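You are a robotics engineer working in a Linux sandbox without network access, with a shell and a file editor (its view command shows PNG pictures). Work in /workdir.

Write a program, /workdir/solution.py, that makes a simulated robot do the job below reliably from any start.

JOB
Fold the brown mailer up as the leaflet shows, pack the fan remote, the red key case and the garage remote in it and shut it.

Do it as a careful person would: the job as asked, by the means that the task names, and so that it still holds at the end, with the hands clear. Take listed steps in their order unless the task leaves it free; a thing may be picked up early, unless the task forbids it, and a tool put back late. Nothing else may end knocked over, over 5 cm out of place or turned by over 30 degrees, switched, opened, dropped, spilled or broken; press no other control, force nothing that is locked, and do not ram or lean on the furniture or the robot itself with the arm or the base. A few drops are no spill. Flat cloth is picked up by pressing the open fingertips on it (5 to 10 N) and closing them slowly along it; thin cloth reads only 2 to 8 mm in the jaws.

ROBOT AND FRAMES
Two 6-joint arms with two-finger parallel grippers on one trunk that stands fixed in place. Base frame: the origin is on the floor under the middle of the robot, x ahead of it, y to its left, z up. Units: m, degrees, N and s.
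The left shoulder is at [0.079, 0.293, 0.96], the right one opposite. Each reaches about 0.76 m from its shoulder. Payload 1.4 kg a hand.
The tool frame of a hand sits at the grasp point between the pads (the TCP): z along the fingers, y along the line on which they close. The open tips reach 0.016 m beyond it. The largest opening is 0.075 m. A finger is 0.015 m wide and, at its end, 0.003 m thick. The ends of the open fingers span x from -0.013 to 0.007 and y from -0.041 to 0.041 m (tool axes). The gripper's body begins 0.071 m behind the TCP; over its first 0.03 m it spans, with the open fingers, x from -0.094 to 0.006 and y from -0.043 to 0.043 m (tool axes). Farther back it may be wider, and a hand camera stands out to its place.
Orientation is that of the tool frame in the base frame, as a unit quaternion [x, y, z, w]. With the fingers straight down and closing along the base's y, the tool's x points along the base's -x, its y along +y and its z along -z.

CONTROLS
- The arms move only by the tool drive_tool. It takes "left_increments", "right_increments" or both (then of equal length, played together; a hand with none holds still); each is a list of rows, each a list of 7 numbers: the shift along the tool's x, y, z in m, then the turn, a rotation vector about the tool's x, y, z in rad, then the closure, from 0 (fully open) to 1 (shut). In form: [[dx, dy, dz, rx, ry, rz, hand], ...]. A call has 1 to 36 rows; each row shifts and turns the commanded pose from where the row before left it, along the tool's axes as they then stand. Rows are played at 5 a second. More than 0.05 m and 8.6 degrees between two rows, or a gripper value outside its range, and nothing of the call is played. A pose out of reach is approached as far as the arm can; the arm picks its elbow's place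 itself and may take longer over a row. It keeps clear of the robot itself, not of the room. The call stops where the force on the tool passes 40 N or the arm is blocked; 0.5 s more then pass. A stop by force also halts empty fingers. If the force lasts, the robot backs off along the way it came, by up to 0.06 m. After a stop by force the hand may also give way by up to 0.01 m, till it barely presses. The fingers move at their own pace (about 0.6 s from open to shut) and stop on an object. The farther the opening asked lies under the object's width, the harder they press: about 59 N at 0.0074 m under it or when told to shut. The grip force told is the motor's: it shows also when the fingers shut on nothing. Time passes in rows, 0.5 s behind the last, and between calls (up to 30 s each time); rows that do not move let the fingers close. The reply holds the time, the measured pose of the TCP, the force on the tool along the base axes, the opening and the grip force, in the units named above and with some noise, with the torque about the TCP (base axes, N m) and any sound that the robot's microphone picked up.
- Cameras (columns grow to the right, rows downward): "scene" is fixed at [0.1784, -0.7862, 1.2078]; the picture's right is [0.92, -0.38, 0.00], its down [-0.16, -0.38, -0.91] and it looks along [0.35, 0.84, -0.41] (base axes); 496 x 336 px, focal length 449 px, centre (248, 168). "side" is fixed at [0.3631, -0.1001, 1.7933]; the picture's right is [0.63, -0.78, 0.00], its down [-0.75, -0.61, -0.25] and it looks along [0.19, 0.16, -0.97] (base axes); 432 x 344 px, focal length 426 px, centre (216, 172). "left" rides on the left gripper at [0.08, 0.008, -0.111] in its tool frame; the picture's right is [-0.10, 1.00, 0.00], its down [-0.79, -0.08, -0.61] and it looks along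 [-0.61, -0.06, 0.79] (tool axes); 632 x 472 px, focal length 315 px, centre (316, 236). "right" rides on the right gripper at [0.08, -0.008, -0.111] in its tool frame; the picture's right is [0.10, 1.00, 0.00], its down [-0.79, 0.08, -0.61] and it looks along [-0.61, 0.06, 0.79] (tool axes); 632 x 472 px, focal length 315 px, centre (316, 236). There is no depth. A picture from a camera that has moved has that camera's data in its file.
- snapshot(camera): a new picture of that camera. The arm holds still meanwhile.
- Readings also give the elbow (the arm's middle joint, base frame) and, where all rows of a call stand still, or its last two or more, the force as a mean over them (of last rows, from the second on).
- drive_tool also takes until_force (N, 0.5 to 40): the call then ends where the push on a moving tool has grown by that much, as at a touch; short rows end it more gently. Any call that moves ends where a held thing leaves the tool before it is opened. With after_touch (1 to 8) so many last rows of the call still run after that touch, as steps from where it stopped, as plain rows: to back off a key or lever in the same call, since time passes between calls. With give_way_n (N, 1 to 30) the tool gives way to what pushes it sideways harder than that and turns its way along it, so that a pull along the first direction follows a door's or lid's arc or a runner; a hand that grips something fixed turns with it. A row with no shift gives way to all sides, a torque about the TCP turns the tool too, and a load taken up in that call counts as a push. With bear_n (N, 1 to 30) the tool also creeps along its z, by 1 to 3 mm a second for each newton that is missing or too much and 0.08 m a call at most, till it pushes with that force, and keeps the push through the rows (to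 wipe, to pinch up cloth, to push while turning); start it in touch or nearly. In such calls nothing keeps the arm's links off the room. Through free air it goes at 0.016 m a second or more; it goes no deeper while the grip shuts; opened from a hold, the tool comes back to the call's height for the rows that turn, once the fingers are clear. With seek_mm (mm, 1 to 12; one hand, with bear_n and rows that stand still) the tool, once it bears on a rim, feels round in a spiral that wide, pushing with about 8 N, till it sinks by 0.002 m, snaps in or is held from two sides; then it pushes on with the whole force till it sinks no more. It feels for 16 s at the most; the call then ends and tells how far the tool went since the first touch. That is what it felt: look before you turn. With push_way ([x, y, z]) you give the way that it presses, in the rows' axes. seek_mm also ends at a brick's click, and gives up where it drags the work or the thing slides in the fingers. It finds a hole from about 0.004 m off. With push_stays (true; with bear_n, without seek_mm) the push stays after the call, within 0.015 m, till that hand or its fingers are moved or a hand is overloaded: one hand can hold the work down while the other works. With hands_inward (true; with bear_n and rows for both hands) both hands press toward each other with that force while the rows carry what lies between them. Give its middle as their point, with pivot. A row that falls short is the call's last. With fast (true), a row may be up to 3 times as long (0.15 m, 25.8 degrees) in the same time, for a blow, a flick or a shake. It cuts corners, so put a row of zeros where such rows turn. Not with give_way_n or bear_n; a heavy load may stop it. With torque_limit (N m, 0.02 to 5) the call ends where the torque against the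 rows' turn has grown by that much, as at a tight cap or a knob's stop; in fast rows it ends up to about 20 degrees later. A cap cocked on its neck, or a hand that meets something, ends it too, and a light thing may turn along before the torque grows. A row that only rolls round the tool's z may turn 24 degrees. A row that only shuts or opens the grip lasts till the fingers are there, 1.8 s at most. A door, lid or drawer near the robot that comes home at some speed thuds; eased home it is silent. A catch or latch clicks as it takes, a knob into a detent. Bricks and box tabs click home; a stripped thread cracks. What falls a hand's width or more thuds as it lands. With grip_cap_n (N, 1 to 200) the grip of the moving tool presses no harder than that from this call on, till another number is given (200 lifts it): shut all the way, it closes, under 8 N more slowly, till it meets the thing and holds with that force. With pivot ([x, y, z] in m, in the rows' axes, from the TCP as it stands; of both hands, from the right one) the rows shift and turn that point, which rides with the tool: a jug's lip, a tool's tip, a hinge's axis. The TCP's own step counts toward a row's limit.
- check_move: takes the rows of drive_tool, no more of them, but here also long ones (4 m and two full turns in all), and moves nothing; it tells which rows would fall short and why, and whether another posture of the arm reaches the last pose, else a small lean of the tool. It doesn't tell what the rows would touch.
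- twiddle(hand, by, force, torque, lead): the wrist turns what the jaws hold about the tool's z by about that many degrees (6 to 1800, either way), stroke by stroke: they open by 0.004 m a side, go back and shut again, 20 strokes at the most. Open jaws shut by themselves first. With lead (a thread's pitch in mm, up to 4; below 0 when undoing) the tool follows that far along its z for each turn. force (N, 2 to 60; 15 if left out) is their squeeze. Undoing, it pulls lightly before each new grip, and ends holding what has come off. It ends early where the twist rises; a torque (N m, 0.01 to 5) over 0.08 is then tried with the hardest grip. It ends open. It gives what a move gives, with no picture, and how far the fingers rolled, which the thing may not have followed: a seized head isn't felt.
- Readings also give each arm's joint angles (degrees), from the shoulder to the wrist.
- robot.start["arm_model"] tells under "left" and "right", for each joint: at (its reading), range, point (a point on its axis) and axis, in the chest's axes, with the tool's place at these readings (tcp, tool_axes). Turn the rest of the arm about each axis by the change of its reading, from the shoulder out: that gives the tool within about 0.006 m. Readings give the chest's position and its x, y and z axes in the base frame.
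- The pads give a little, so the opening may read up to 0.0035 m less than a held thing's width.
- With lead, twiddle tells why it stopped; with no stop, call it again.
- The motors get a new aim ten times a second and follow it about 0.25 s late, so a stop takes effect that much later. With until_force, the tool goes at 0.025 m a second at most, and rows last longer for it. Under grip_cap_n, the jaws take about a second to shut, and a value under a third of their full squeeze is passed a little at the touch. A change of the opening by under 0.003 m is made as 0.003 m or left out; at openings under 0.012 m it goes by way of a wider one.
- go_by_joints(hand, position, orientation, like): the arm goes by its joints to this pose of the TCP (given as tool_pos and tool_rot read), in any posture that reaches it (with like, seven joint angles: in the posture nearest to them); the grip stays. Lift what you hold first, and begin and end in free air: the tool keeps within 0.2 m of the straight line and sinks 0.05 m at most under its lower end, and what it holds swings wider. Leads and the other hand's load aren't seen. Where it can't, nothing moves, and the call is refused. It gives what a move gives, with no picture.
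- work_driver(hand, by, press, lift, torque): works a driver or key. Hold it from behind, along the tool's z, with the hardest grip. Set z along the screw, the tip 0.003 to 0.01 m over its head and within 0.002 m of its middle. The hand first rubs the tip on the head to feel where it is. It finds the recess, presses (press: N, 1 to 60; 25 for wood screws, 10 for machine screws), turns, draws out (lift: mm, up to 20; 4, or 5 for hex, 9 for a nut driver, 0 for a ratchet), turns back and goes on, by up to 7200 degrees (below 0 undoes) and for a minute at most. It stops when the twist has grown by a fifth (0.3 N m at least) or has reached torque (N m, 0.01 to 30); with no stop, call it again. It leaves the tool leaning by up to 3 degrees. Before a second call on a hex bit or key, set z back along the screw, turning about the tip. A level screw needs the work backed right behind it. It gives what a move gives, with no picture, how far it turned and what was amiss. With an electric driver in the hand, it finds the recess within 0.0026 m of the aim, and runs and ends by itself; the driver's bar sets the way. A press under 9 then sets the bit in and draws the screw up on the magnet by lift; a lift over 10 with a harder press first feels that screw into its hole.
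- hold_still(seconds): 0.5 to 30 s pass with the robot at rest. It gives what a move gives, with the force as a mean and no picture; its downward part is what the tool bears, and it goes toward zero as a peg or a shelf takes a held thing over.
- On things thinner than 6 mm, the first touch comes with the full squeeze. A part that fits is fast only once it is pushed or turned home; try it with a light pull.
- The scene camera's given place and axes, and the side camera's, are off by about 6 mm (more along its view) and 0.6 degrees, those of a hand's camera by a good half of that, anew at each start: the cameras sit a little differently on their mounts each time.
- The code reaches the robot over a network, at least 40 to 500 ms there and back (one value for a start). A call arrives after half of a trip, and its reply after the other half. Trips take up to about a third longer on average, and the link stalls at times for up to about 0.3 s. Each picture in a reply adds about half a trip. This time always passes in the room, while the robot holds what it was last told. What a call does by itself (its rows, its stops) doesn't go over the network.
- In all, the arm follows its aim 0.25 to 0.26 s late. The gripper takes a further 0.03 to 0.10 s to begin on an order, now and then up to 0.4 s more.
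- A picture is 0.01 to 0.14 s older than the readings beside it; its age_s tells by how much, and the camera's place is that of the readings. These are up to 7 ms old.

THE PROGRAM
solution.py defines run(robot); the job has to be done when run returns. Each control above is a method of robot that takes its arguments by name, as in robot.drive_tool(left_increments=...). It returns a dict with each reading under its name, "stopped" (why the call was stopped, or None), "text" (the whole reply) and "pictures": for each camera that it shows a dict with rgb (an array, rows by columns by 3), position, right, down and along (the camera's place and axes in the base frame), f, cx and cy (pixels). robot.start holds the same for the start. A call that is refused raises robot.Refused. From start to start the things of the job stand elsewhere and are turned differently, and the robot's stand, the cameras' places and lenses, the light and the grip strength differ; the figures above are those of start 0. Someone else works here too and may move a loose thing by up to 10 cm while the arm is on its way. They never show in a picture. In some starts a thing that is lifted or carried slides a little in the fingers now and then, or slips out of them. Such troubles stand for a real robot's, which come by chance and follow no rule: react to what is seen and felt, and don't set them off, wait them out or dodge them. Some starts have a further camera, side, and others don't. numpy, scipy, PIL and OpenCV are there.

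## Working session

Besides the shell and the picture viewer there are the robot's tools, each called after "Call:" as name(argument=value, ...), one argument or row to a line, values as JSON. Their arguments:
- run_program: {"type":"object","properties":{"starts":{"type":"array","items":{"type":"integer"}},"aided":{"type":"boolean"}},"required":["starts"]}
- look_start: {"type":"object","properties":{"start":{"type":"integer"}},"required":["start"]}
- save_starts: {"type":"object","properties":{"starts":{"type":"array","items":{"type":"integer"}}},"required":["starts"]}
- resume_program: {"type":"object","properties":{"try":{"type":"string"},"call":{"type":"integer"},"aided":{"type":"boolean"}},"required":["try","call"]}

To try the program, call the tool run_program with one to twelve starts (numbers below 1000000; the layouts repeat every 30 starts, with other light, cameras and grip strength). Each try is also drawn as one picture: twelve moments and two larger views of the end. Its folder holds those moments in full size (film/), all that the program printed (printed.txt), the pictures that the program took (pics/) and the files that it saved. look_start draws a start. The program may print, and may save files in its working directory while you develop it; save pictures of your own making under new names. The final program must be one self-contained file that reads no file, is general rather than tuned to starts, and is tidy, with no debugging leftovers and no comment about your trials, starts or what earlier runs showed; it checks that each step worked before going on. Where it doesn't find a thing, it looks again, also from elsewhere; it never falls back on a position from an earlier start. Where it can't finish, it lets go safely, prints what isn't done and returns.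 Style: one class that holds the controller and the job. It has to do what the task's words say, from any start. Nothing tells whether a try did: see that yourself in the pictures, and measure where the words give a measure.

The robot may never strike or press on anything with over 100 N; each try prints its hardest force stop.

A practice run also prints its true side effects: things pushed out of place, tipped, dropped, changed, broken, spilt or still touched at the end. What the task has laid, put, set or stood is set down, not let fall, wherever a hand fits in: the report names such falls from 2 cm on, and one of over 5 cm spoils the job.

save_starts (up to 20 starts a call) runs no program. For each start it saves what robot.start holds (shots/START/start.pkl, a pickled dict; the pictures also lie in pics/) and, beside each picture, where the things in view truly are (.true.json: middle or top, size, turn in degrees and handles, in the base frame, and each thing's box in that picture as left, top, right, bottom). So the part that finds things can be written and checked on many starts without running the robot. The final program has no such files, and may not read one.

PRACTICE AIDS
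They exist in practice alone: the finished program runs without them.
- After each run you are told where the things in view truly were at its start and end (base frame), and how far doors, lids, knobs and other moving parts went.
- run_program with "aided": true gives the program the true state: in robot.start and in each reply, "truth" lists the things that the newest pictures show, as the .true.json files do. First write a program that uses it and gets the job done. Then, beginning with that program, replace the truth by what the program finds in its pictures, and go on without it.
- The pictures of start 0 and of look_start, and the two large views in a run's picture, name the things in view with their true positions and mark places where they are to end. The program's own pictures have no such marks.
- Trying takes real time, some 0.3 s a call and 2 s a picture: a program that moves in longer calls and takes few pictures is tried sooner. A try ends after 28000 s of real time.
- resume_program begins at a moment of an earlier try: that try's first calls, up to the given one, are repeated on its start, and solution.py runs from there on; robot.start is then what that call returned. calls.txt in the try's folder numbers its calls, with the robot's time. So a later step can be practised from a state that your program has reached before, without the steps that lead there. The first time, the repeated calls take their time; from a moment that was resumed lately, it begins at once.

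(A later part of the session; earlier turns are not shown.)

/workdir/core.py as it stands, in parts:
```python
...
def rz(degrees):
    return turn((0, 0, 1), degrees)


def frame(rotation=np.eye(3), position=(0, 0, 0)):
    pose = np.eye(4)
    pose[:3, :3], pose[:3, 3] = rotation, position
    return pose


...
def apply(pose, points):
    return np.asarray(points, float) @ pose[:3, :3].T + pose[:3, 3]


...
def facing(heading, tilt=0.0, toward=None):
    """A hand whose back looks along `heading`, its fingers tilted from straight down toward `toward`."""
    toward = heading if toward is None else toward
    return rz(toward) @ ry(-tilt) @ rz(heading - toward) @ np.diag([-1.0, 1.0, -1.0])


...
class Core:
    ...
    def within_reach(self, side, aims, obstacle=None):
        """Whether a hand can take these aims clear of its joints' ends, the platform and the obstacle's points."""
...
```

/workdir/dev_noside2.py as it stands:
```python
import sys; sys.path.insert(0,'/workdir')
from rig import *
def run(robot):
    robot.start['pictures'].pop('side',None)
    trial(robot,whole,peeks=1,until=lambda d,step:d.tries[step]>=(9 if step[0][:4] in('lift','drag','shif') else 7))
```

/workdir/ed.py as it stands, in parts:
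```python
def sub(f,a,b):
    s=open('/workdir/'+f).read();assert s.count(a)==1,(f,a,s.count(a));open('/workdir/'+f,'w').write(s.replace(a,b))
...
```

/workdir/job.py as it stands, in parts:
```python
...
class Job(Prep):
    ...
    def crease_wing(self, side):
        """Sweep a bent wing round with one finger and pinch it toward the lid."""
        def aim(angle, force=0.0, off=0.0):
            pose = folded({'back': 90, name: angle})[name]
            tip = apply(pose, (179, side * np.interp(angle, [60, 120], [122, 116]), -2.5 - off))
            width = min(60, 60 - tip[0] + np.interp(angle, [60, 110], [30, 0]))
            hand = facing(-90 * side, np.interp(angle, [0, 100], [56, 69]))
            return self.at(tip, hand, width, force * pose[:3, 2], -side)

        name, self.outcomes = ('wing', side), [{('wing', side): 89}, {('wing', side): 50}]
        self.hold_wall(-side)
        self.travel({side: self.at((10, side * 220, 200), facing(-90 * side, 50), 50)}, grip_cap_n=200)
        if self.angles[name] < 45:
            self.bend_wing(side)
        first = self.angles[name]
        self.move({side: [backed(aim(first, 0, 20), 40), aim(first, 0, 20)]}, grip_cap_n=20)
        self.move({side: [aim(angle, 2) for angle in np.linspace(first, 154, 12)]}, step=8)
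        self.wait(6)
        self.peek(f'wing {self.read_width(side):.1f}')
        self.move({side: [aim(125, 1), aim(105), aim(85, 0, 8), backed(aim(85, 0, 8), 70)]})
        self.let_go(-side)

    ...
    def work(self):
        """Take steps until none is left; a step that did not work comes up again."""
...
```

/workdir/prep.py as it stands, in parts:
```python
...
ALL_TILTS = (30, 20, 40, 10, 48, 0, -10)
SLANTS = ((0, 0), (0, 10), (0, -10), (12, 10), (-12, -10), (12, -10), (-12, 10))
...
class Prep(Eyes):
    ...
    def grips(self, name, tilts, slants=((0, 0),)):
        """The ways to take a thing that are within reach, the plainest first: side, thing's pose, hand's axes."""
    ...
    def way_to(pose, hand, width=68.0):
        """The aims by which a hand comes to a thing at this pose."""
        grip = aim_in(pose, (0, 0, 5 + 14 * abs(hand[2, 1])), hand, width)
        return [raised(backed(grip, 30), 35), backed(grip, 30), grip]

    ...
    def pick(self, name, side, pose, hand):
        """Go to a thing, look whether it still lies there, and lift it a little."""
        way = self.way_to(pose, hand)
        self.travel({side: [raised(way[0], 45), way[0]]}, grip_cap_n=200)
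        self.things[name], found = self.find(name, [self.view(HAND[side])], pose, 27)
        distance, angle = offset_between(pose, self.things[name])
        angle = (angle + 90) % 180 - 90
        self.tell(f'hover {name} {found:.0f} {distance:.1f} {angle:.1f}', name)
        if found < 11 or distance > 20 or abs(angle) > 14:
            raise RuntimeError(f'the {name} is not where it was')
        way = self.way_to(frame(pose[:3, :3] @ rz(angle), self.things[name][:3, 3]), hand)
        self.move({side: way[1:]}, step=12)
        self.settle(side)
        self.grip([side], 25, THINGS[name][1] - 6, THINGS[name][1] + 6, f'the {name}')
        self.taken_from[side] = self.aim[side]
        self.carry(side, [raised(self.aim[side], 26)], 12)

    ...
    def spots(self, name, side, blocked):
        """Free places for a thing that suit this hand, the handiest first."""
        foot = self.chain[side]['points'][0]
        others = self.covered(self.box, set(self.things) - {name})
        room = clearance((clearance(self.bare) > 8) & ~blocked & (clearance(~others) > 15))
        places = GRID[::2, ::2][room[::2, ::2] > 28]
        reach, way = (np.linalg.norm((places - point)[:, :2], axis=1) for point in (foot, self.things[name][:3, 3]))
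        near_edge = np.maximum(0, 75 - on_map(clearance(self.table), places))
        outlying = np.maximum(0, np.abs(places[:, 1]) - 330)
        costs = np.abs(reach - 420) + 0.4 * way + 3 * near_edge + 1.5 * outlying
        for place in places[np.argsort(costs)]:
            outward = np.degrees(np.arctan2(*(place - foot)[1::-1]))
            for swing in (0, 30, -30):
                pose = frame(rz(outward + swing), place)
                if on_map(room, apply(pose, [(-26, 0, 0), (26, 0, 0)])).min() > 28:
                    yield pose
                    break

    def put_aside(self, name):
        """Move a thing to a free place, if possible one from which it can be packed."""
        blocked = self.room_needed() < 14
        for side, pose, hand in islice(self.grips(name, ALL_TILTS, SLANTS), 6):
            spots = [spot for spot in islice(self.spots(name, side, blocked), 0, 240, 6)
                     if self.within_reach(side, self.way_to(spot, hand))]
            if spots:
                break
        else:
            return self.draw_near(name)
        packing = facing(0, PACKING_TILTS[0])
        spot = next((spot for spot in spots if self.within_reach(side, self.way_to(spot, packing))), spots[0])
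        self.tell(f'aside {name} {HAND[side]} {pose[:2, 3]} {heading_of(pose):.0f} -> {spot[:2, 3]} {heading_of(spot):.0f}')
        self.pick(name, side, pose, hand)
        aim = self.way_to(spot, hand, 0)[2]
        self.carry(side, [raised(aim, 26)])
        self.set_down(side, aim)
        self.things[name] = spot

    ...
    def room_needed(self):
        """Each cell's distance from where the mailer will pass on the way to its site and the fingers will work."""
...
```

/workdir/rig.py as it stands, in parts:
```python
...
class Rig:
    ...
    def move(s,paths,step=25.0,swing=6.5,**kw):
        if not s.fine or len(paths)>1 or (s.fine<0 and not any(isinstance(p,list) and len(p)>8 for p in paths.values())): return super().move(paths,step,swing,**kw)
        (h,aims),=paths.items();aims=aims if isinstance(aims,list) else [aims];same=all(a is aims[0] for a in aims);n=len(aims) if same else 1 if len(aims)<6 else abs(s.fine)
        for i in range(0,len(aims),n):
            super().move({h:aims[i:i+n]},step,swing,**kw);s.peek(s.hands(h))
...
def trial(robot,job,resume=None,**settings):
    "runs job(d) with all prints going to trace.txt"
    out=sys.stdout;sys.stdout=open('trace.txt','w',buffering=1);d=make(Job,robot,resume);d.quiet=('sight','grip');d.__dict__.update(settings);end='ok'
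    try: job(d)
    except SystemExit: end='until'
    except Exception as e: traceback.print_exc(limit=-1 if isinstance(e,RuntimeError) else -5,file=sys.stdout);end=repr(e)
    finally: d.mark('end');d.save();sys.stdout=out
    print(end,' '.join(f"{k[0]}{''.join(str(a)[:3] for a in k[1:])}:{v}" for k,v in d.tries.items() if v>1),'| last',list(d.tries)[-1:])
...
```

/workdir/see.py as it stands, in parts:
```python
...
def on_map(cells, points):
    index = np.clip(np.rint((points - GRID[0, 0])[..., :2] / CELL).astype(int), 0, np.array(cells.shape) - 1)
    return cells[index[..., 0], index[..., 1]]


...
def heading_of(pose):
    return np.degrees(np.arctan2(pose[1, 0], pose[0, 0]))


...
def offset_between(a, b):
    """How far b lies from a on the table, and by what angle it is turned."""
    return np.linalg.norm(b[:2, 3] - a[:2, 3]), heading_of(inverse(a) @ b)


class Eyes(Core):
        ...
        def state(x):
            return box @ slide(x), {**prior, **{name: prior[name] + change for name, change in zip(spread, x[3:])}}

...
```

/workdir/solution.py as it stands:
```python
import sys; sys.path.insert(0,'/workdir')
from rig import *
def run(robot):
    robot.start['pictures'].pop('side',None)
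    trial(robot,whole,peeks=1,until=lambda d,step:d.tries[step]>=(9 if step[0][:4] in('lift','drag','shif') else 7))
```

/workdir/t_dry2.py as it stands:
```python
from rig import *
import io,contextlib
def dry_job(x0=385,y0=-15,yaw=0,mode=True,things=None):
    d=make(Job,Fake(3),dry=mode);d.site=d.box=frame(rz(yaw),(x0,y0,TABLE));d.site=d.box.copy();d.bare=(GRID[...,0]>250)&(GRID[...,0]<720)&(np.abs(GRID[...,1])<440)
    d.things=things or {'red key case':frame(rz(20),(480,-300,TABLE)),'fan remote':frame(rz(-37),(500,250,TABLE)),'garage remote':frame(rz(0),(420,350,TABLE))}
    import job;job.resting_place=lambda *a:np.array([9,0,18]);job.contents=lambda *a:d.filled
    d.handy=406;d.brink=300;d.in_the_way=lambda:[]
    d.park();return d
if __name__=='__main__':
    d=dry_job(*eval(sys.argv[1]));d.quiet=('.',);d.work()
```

```bash
cd /workdir && cp old/c18a/solution_run115.py solution.py; f(){ sed 's/  */ /g; s/tilt 0//; s/other\[[^]]*\]//; s/ r\[[^]]*\]//; s/ \. / /; s/ real.*//' runs/116_start$1/trace.txt | cut -c1-130; }; echo --114; f 114 | head -9 | tail -8; f 114 | sed -n '/pack red/,$p' | grep -v inbox | head -16; echo --117; f 117 | head -26; echo --115; f 115 | sed -n '/pack fan/,/pack red/p' | grep -v "inbox\| q[0-9]" | head -20; echo --118; f 118 | sed -n '/crease_wing/,$p' | grep -v WARN | head -24
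```

```text
--114
 38 seek fan remote [620.2 232. ] 80
 38 seek red key case [ 380.4 -486.9] 65
 38 seek garage remote [475.5 309.8] 69
 38 edge 300.0 far 815.0 best 396 handy 406
 38 box | err [ 0. -0.] 0.0
 38 fan remote | err [ 5. -0.3] -0.6
 38 red key case | err [ -0.4 -21. ] 1.9
 38 garage remote | err [0. 1.7] -0.2
== 20 pack red key case call 487 t 925.6
 489 hover red key case 43 21.2 -2.7 | err [-2.2 0.1] -0.8
pack: the red key case is not where it was
 496 [174] t937 q318 [403. 2.] 0 | err [-0.2 0.4] -0.4
 501 locate red key case [ 379.9 -487. ] 33 | err [ -0.9 -21.1] 4.5
== 21 pack red key case call 501 t 945.4
 503 hover red key case 43 21.3 -5.2 | err [-2.3 0.2] -0.7
pack: the red key case is not where it was
 510 [180] t957 q314 [403. 2.] 0 | err [-0.4 0.3] -0.3
 515 locate red key case [ 379.8 -486.9] 33 | err [ -1. -21.] 4.1
== 22 pack red key case call 515 t 965.5
 517 hover red key case 43 21.1 -4.8 | err [-2.2 0.1] -0.7
pack: the red key case is not where it was
 524 [186] t977 q320 [403. 1.] 0 | err [-0.1 0.1] -0.4
 529 locate red key case [ 379.8 -486.9] 33 | err [ -1. -21.] 4.0
== 23 pack red key case call 529 t 986.0
--117
 34 misfit {1: np.float64(0.45397974176765343), -1: np.float64(0.48878718779048913)}
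 38 seek fan remote [578.6 356.6] 98
 38 seek red key case [ 380. -192.8] 137
 38 seek garage remote [299.6 430.2] 53
 38 edge 245.0 far 740.0 best 405 handy 405
 38 box | err [0. 0.] 0.0
 38 fan remote | err [2.3 8.5] -0.6
 38 red key case | err [-1.4 -0.7] -0.2
 38 garage remote | err [-1. 2.8] -1.8
== 01 put_aside fan remote call 38 t 42.4
 38 aside fan remote left [578.6 356.6] -85 -> [610. 330.] 33
 40 hover fan remote 27 18.1 0.9 | err [ 2.8 -9.6] 0.2
 60 [27] t83 q455 [396. 195.] -28 | err [-0.6 -0.7] -0.0
 63 locate fan remote [599.2 326.7] 63 | err [2.5 2.3] -0.3
== 02 put_aside fan remote call 63 t 87.2
 63 aside fan remote left [599.2 326.7] 34 -> [610. 330.] 33
 65 hover fan remote 45 2.6 -0.3 | err [4.8 3.3] -0.5
 83 [33] t117 q459 [396. 195.] -28 | err [-0.5 -0.4] -0.0
 86 locate fan remote [599.3 329.2] 67 | err [1.7 1.7] -0.9
== 03 put_aside fan remote call 86 t 120.6
 86 aside fan remote left [599.3 329.2] 32 -> [610. 330.] 33
 88 hover fan remote 44 3.3 0.4 | err [4.1 3.9] -0.5
 106 [39] t150 q449 [396. 195.] -28 | err [-0.8 -0.5] -0.0
 109 locate fan remote [600. 329.2] 67 | err [2.3 1.8] -0.2
== 04 put_aside fan remote call 109 t 153.9
 109 aside fan remote left [600. 329.2] 33 -> [610. 330.] 33
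--115
== 19 pack fan remote call 481 t 882.9
 481 aside fan remote left [592.7 217. ] -106 -> [460. 170.] -18
 483 hover fan remote 41 3.8 1.2 | err [-0.2 -1.9] -0.1
pack: the fingers missed the fan remote
 506 locate fan remote [542.5 209.6] 44 | err [ 3.3 14.2] 0.2
== 20 pack fan remote call 506 t 915.7
 506 aside fan remote left [542.5 209.6] -114 -> [460. 170.] -18
 WARN 507 UNREACH -3 ('left', array([ 5., 61., 37., 88., 70., -112.]))
 508 hover fan remote 41 19.2 0.4 | err [-3.6 -3.7] 0.6
 532 locate fan remote [454.9 172.8] 32 | err [1.8 0. ] -0.2
== 21 pack fan remote call 532 t 954.4
 532 aside fan remote left [454.9 172.8] -18 -> [460. 170.] -18
 534 hover fan remote 39 1.7 0.2 | err [ 2. -1.6] -0.0
 558 locate fan remote [454.2 172.9] 33 | err [1. 0.2] 0.3
== 22 pack fan remote call 558 t 987.6
 560 hover fan remote 32 3.8 -0.8 | err [ 3.9 -2.2] -0.5
 585 lies [-4 52 18]
== 23 tidy fan remote call 585 t 1029.3
 599 lies [11 48 18]
== 24 pack red key case call 599 t 1051.8
--118
== 27 crease_wing 1 call 644 t 1400.1
 666 [224] bent l tip[ 37 72 127] e[-3 -5 2] F[-2 4 2] w2.5 g26 : LW102 d[-1. -3.] -0 
 671 [225] wing 21.3: LW126 d[ 3. -7.] -2 tilt 1
 679 [226] t1481 q338 [405. -21.] 0 *LW74 | err [ 0. -0.8] -0.1
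== 28 crease_wing 1 call 680 t 1488.6
 697 [232] wing 19.6: LW130 d[ 3. -5.] -2 tilt 1
 705 [233] t1539 q339 [407. -27.] -1 *LW77 | err [-0. 0.2] 0.7
== 29 crease_wing 1 call 706 t 1545.6
 722 [239] wing 20.7: LW128 d[ 3. -6.] -2 tilt 1
 730 [240] t1595 q335 [409. -35.] -2 *LW77 | err [ 0.2 -1.3] 0.7
== 30 crease_wing 1 call 731 t 1601.3
 747 [246] wing 19.6: LW130 RT86 RI94 d[ 4. -4.] -3 tilt 1
 755 [247] t1650 q339 [412. -39.] -3 *LW77 RT85(+5) | err [-0.1 -0.7] 0.3
== 31 crease_wing 1 call 756 t 1656.8
 772 [253] wing 19.9: LW128 RT84 RI96 d[ 3. -6.] -2 tilt 1
 780 [254] t1706 q340 [414. -46.] -5 *LW77 RT83(+7) RI96(-6) | err [ 0.2 -0.9] 0.1
== 32 shift call 781 t 1713.0
 801 [260] t1744 q338 [410. -14.] -0 LW77 RT83(+7) RI96(-6) | err [-0.2 -0.6] 0.4
== 33 crease_wing 1 call 802 t 1749.5
 819 [266] wing 19.9: LW131 RT84 RI97 d[ 4. -1.] -2 tilt 2
 827 [267] t1800 q343 [412. -16.] -2 *LW78 RT82(+8) RI97(-7) | err [ 0.3 -0.2] 0.2
== 34 crease_wing 1 call 828 t 1807.1
 844 [273] wing 19.4: LW150 RT82 RI98 d[-0. -4.] -0 
 852 [274] t1856 q344 [412. -21.] -1 *LW89 RT82(+8) RI98(-8) | err [ 0.1 -1. ] 0.6
```

```bash
cd /workdir && python - <<'E'
from ed import *
sub('prep.py',"""        if found < 11 or distance > 20 or abs(angle) > 14:
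            raise RuntimeError(f'the {name} is not where it was')
        way = self.way_to(frame(pose[:3, :3] @ rz(angle), self.things[name][:3, 3]), hand)
        self.move({side: way[1:]}, step=12)
""","""        leeway = 2 if found > 25 else 1
        if found < 11 or distance > 20 * leeway or abs(angle) > 14 * leeway:
            raise RuntimeError(f'the {name} is not where it was')
        self.move({side: self.way_to(frame(pose[:3, :3] @ rz(angle), self.things[name][:3, 3]), hand)}, step=12)
""")
sub('prep.py',"""                if on_map(room, apply(pose, [(-26, 0, 0), (26, 0, 0)])).min() > 28:
""","""                distance, angle = offset_between(self.things[name], pose)
                elsewhere = distance > 20 or abs((angle + 90) % 180 - 90) > 15
                if elsewhere and on_map(room, apply(pose, [(-26, 0, 0), (26, 0, 0)])).min() > 28:
""")
sub('prep.py',"blocked = self.room_needed() < 14\n","blocked = self.room_needed() < 14 + 6 * (self.attempt % 3)\n")
sub('job.py','''        """Sweep a bent wing round with one finger and pinch it toward the lid."""
''','''        """Sweep a bent wing round with one finger and pinch it toward the lid, from farther in if it did not stay."""
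''')
sub('job.py',"""            width = min(60, 60 - tip[0] + np.interp(angle, [60, 110], [30, 0]))
""","""            tip[1] -= side * min(self.attempt, 1.5) * np.interp(angle, [85, 115], [0, 8])
            width = min(60, 60 - tip[0] + np.interp(angle, [60, 110], [30, 0]))
""")
E
cat > dev_fix.py <<'E'
import sys; sys.path.insert(0,'/workdir')
from rig import *
def again(step):
    def job(d):
        d.tries[step]-=1;d.work()
    return job
def run(robot):
    t=robot.start['t']
    if t>1400: trial(robot,again(('crease_wing',1)),resume=('116_start118','28'),peeks=1,until=lambda d,s:d.tries[s]>=5)
    elif t>900: trial(robot,again(('pack','red key case')),resume=('116_start114','20'),peeks=1,until=lambda d,s:d.tries[s]>=5)
    else: trial(robot,again(('put_aside','fan remote')),resume=('116_start117','02'),peeks=1,until=lambda d,s:d.tries[s]>=8)
E
python - <<'E'
from t_hover import *
b=state('116_117','02');n='fan remote'
for a in range(3):
    blocked=b.room_needed()<14+6*a
    for side,pose,hand in islice(b.grips(n,ALL_TILTS,SLANTS),6):
        S=[s for s in islice(b.spots(n,side,blocked),0,240,6) if b.within_reach(side,b.way_to(s,hand))]
        if S: break
    P=[s for s in S if b.within_reach(side,b.way_to(s,facing(0,30)))]
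    print(a,len(S),len(P),[(s[:2,3].round(),round(heading_of(s))) for s in (P or S)[:2]])
E
python t_dry2.py "(410,-15,0)" | grep -c WARN; mkdir -p old/c18b && cp core.py see.py prep.py job.py old/c18b/; cp dev_fix.py solution.py
```

```text
0 13 13 [(array([610., 290.]), -31), (array([620., 340.]), 4)]
1 8 8 [(array([620., 320.]), 2), (array([630., 300.]), -30)]
2 5 5 [(array([630., 300.]), -30), (array([640., 390.]), 39)]
0
```

Call:
resume_program(
  try="116_start118",
  call=680,
  aided=true,
)

```text
start 118: the program ran to its end; ended at 1779 s after 125 calls; force stops 0; side effects: none; picture: runs/117_start118/film.png
truly, at the start (base frame, m): brown mailer middle [0.35, 0.031, 0.741], turned -62.0 degrees; fan remote middle [0.505, 0.317, 0.748], turned 8.0 degrees; brown mailer inside top [0.353, 0.033, 0.743], turned -62.0 degrees; red key case middle [0.316, -0.241, 0.748], turned 162.0 degrees; garage remote middle [0.369, 0.29, 0.748], turned -138.0 degrees; brown mailer left inner wall middle [0.258, 0.202, 0.741], turned to 0.0 degrees (shut 90.0, open 0.0); brown mailer left wall top middle [0.274, 0.172, 0.741], turned to 0.0 degrees (shut 90.0, open 0.0); brown mailer left back ear middle [0.373, 0.176, 0.741], turned to 0.0 degrees (shut 90.0, open 0.0); brown mailer left outer wall middle [0.291, 0.141, 0.741], turned to -0.0 degrees (shut 90.0, open 0.0); brown mailer front wall middle [0.27, -0.011, 0.741], turned to 0.0 degrees (shut 90.0, open 0.0); brown mailer left lid wing middle [0.459, 0.209, 0.741], turned to 0.0 degrees (shut 90.0, open 0.0); brown mailer right front ear middle [0.326, -0.113, 0.741], turned to -0.0 degrees (shut 90.0, open 0.0); brown mailer left front ear middle [0.216, 0.092, 0.741],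 turned to -0.0 degrees (shut 90.0, open 0.0); brown mailer right outer wall middle [0.409, -0.079, 0.741], turned to -0.0 degrees (shut 90.0, open 0.0); brown mailer back wall middle [0.43, 0.074, 0.741], turned to -0.0 degrees (shut 90.0, open 0.0); brown mailer right wall top middle [0.425, -0.11, 0.741], turned to 0.0 degrees (shut 90.0, open 0.0)
truly, at the end (base frame, m): brown mailer middle [0.407, -0.024, 0.741], turned -91.0 degrees; brown mailer inside top [0.411, -0.024, 0.743], turned -91.0 degrees; red key case middle [0.408, -0.076, 0.751], turned 89.0 degrees; garage remote middle [0.419, -0.025, 0.751], turned -92.0 degrees; brown mailer right wall top middle [0.405, -0.114, 0.805], turned to 88.2 degrees (shut 90.0, open 0.0); brown mailer right front ear middle [0.372, -0.113, 0.772], turned to 89.5 degrees (shut 90.0, open 0.0); brown mailer left wall top middle [0.409, 0.066, 0.805], turned to 90.0 degrees (shut 90.0, open 0.0); brown mailer right outer wall middle [0.405, -0.117, 0.773], turned to 89.6 degrees (shut 90.0, open 0.0); brown mailer right lid wing middle [0.406, -0.106, 0.779], turned to 89.1 degrees (shut 90.0, open 0.0); brown mailer right inner wall middle [0.405, -0.11, 0.774], turned to 91.2 degrees (shut 90.0, open 0.0); brown mailer left front ear middle [0.376, 0.067, 0.772], turned to 89.6 degrees (shut 90.0, open 0.0); brown mailer right back ear middle [0.437, -0.115, 0.771], turned to 89.5 degrees (shut 90.0, open 0.0); brown mailer left outer wall middle [0.409, 0.07, 0.773], turned to 89.6 degrees (shut 90.0, open 0.0); brown mailer left inner wall middle [0.409, 0.062, 0.774], turned to 89.4 degrees (shut 90.0, open 0.0); brown mailer left lid wing middle [0.409, 0.056, 0.779], turned to 94.6 degrees (shut 90.0, open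 0.0); brown mailer left back ear middle [0.441, 0.065, 0.771], turned to 89.5 degrees (shut 90.0, open 0.0)
truly, parts that move: brown mailer left inner wall turns from 90 (shut) to 0 (open) degrees: 0 at the start, 0 to 137.5 on the way, 89.4 at the end; brown mailer left wall top turns from 90 (shut) to 0 (open) degrees: 0 at the start, -0.4 to 94.2 on the way, 90 at the end; brown mailer left back ear turns from 90 (shut) to 0 (open) degrees: 0 at the start, 0 to 152.9 on the way, 89.5 at the end; brown mailer left outer wall turns from 90 (shut) to 0 (open) degrees: -0 at the start, -0.2 to 98.5 on the way, 89.6 at the end; brown mailer front wall turns from 90 (shut) to 0 (open) degrees: 0 at the start, 0 to 103.6 on the way, 89.2 at the end; brown mailer left lid wing turns from 90 (shut) to 0 (open) degrees: 0 at the start, -1.1 to 159.8 on the way, 94.6 at the end; brown mailer right front ear turns from 90 (shut) to 0 (open) degrees: -0 at the start, -0 to 159.9 on the way, 89.5 at the end; brown mailer left front ear turns from 90 (shut) to 0 (open) degrees: -0 at the start, -0 to 172 on the way, 89.6 at the end
ok drag:4 lift_back:3 lift_front:2 crease_wing1:2 | last [('shut_lid',)]
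```

Call:
resume_program(
  try="116_start114",
  call=487,
  aided=true,
)

```text
start 114: the program ran to its end; ended at 1299 s after 191 calls; force stops 0; side effects: none; picture: runs/118_start114/film.png
truly, at the start (base frame, m): brown mailer middle [0.47, 0.014, 0.741], turned -96.0 degrees; fan remote middle [0.613, 0.219, 0.748], turned 117.0 degrees; brown mailer inside top [0.474, 0.014, 0.743], turned -96.0 degrees; red key case middle [0.372, -0.477, 0.748], turned -64.0 degrees; garage remote middle [0.474, 0.296, 0.748], turned -74.0 degrees; brown mailer right front ear middle [0.37, -0.093, 0.741], turned to -0.0 degrees (shut 90.0, open 0.0); brown mailer left front ear middle [0.392, 0.139, 0.741], turned to -0.0 degrees (shut 90.0, open 0.0); brown mailer right inner wall middle [0.451, -0.179, 0.741], turned to 0.0 degrees (shut 90.0, open 0.0); brown mailer right wall top middle [0.455, -0.145, 0.741], turned to 0.0 degrees (shut 90.0, open 0.0); brown mailer right outer wall middle [0.458, -0.11, 0.741], turned to -0.0 degrees (shut 90.0, open 0.0); brown mailer front wall middle [0.38, 0.023, 0.741], turned to 0.0 degrees (shut 90.0, open 0.0); brown mailer left outer wall middle [0.482, 0.139, 0.741], turned to -0.0 degrees (shut 90.0, open 0.0); brown mailer left wall top middle [0.485, 0.174, 0.741], turned to 0.0 degrees (shut 90.0, open 0.0); brown mailer left inner wall middle [0.489, 0.208, 0.741], turned to 0.0 degrees (shut 90.0, open 0.0); brown mailer right back ear middle [0.548, -0.11, 0.741], turned to 0.0 degrees (shut 90.0, open 0.0); brown mailer left back ear middle [0.57, 0.122, 0.741], turned to 0.0 degrees (shut 90.0, open 0.0)
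truly, at the end (base frame, m): brown mailer middle [0.389, -0.008, 0.741], turned -93.0 degrees; fan remote middle [0.39, 0.044, 0.751], turned 87.0 degrees; brown mailer inside top [0.393, -0.008, 0.743], turned -93.0 degrees; red key case middle [0.389, -0.057, 0.751], turned -92.0 degrees; brown mailer left wall top middle [0.394, 0.082, 0.805], turned to 90.0 degrees (shut 90.0, open 0.0); brown mailer right wall top middle [0.385, -0.098, 0.805], turned to 90.3 degrees (shut 90.0, open 0.0); brown mailer left front ear middle [0.361, 0.084, 0.772], turned to 89.6 degrees (shut 90.0, open 0.0); brown mailer right front ear middle [0.352, -0.096, 0.772], turned to 89.5 degrees (shut 90.0, open 0.0); brown mailer left outer wall middle [0.394, 0.086, 0.773], turned to 89.6 degrees (shut 90.0, open 0.0); brown mailer right outer wall middle [0.385, -0.101, 0.773], turned to 89.6 degrees (shut 90.0, open 0.0); brown mailer left lid wing middle [0.394, 0.074, 0.779], turned to 90.3 degrees (shut 90.0, open 0.0); brown mailer left inner wall middle [0.393, 0.079, 0.774], turned to 89.3 degrees (shut 90.0, open 0.0); brown mailer right lid wing middle [0.386, -0.089, 0.779], turned to 90.8 degrees (shut 90.0, open 0.0); brown mailer right inner wall middle [0.385, -0.094, 0.773], turned to 89.1 degrees (shut 90.0, open 0.0); brown mailer left back ear middle [0.426, 0.081, 0.771], turned to 89.5 degrees (shut 90.0, open 0.0); brown mailer lid middle [0.39, -0.008, 0.802], turned to 91.1 degrees (shut 90.0, open 0.0)
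truly, parts that move: brown mailer right front ear turns from 90 (shut) to 0 (open) degrees: -0 at the start, -0 to 167.2 on the way, 89.5 at the end; brown mailer left front ear turns from 90 (shut) to 0 (open) degrees: -0 at the start, -0 to 167.9 on the way, 89.6 at the end; brown mailer right inner wall turns from 90 (shut) to 0 (open) degrees: 0 at the start, 0 to 135 on the way, 89.1 at the end; brown mailer right wall top turns from 90 (shut) to 0 (open) degrees: 0 at the start, -1.4 to 94.1 on the way, 90.3 at the end; brown mailer right outer wall turns from 90 (shut) to 0 (open) degrees: -0 at the start, -0.5 to 97.6 on the way, 89.6 at the end; brown mailer front wall turns from 90 (shut) to 0 (open) degrees: 0 at the start, 0 to 106 on the way, 89.2 at the end; brown mailer left outer wall turns from 90 (shut) to 0 (open) degrees: -0 at the start, -0.3 to 97.1 on the way, 89.6 at the end; brown mailer left wall top turns from 90 (shut) to 0 (open) degrees: 0 at the start, -1.1 to 94.1 on the way, 90 at the end
ok drag:2 lift_back:2 | last [('shut_lid',)]
```

Call:
resume_program(
  try="116_start117",
  call=63,
  aided=true,
)

```text
start 117: the program ran to its end; ended at 1583 s after 806 calls; force stops 0; side effects: none; picture: runs/119_start117/film.png
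truly, at the start (base frame, m): brown mailer middle [0.402, 0.173, 0.741], turned -119.0 degrees; fan remote middle [0.585, 0.322, 0.748], turned 4.0 degrees; brown mailer inside top [0.406, 0.171, 0.743], turned -119.0 degrees; red key case middle [0.379, -0.214, 0.748], turned 9.0 degrees; garage remote middle [0.311, 0.407, 0.748], turned 123.0 degrees; brown mailer right inner wall middle [0.308, 0.003, 0.741], turned to 0.0 degrees (shut 90.0, open 0.0); brown mailer right wall top middle [0.325, 0.033, 0.741], turned to 0.0 degrees (shut 90.0, open 0.0); brown mailer front wall middle [0.323, 0.216, 0.741], turned to 0.0 degrees (shut 90.0, open 0.0); brown mailer right outer wall middle [0.342, 0.063, 0.741], turned to -0.0 degrees (shut 90.0, open 0.0); brown mailer left front ear middle [0.38, 0.318, 0.741], turned to -0.0 degrees (shut 90.0, open 0.0); brown mailer right front ear middle [0.268, 0.114, 0.741], turned to -0.0 degrees (shut 90.0, open 0.0); brown mailer right back ear middle [0.424, 0.028, 0.741], turned to 0.0 degrees (shut 90.0, open 0.0); brown mailer left outer wall middle [0.462, 0.282, 0.741], turned to -0.0 degrees (shut 90.0, open 0.0); brown mailer left wall top middle [0.479, 0.313, 0.741], turned to 0.0 degrees (shut 90.0, open 0.0); brown mailer left inner wall middle [0.496, 0.343, 0.741], turned to 0.0 degrees (shut 90.0, open 0.0); brown mailer back wall middle [0.481, 0.129, 0.741], turned to -0.0 degrees (shut 90.0, open 0.0)
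truly, at the end (base frame, m): brown mailer middle [0.393, -0.019, 0.741], turned -91.0 degrees; fan remote middle [0.405, 0.03, 0.751], turned 87.0 degrees; red key case middle [0.397, -0.073, 0.751], turned -90.0 degrees; garage remote middle [0.397, -0.019, 0.751], turned 88.0 degrees; brown mailer left wall top middle [0.394, 0.071, 0.805], turned to 88.4 degrees (shut 90.0, open 0.0); brown mailer right wall top middle [0.392, -0.109, 0.805], turned to 90.3 degrees (shut 90.0, open 0.0); brown mailer left front ear middle [0.361, 0.071, 0.772], turned to 89.6 degrees (shut 90.0, open 0.0); brown mailer left outer wall middle [0.394, 0.074, 0.773], turned to 89.6 degrees (shut 90.0, open 0.0); brown mailer right front ear middle [0.359, -0.109, 0.772], turned to 89.5 degrees (shut 90.0, open 0.0); brown mailer left lid wing middle [0.395, 0.062, 0.779], turned to 92.1 degrees (shut 90.0, open 0.0); brown mailer left inner wall middle [0.394, 0.067, 0.774], turned to 90.9 degrees (shut 90.0, open 0.0); brown mailer right outer wall middle [0.392, -0.113, 0.773], turned to 89.6 degrees (shut 90.0, open 0.0); brown mailer right lid wing middle [0.393, -0.101, 0.779], turned to 90.8 degrees (shut 90.0, open 0.0); brown mailer right inner wall middle [0.392, -0.106, 0.773], turned to 89.0 degrees (shut 90.0, open 0.0); brown mailer left back ear middle [0.426, 0.071, 0.771], turned to 89.5 degrees (shut 90.0, open 0.0); brown mailer right back ear middle [0.424, -0.11, 0.771], turned to 89.5 degrees (shut 90.0, open 0.0)
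truly, parts that move: brown mailer right inner wall turns from 90 (shut) to 0 (open) degrees: 0 at the start, 0 to 135.2 on the way, 89 at the end; brown mailer right wall top turns from 90 (shut) to 0 (open) degrees: 0 at the start, -2.2 to 94.1 on the way, 90.3 at the end; brown mailer front wall turns from 90 (shut) to 0 (open) degrees: 0 at the start, 0 to 103.5 on the way, 89.2 at the end; brown mailer right outer wall turns from 90 (shut) to 0 (open) degrees: -0 at the start, -1.3 to 93.6 on the way, 89.6 at the end; brown mailer left front ear turns from 90 (shut) to 0 (open) degrees: -0 at the start, -0 to 168.2 on the way, 89.6 at the end; brown mailer right front ear turns from 90 (shut) to 0 (open) degrees: -0 at the start, -0 to 157 on the way, 89.5 at the end; brown mailer right back ear turns from 90 (shut) to 0 (open) degrees: 0 at the start, 0 to 149.8 on the way, 89.5 at the end; brown mailer left outer wall turns from 90 (shut) to 0 (open) degrees: -0 at the start, -1.9 to 95.8 on the way, 89.6 at the end
ok put_asidefan:2 drag:3 lift_back:3 lift_front:2 lift_side-1:2 packgar:2 crease_wing-1:2 | last [('shut_lid',)]
```

```bash
cd /workdir && cp dev_noside2.py solution.py
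```

```text
(no output)
```

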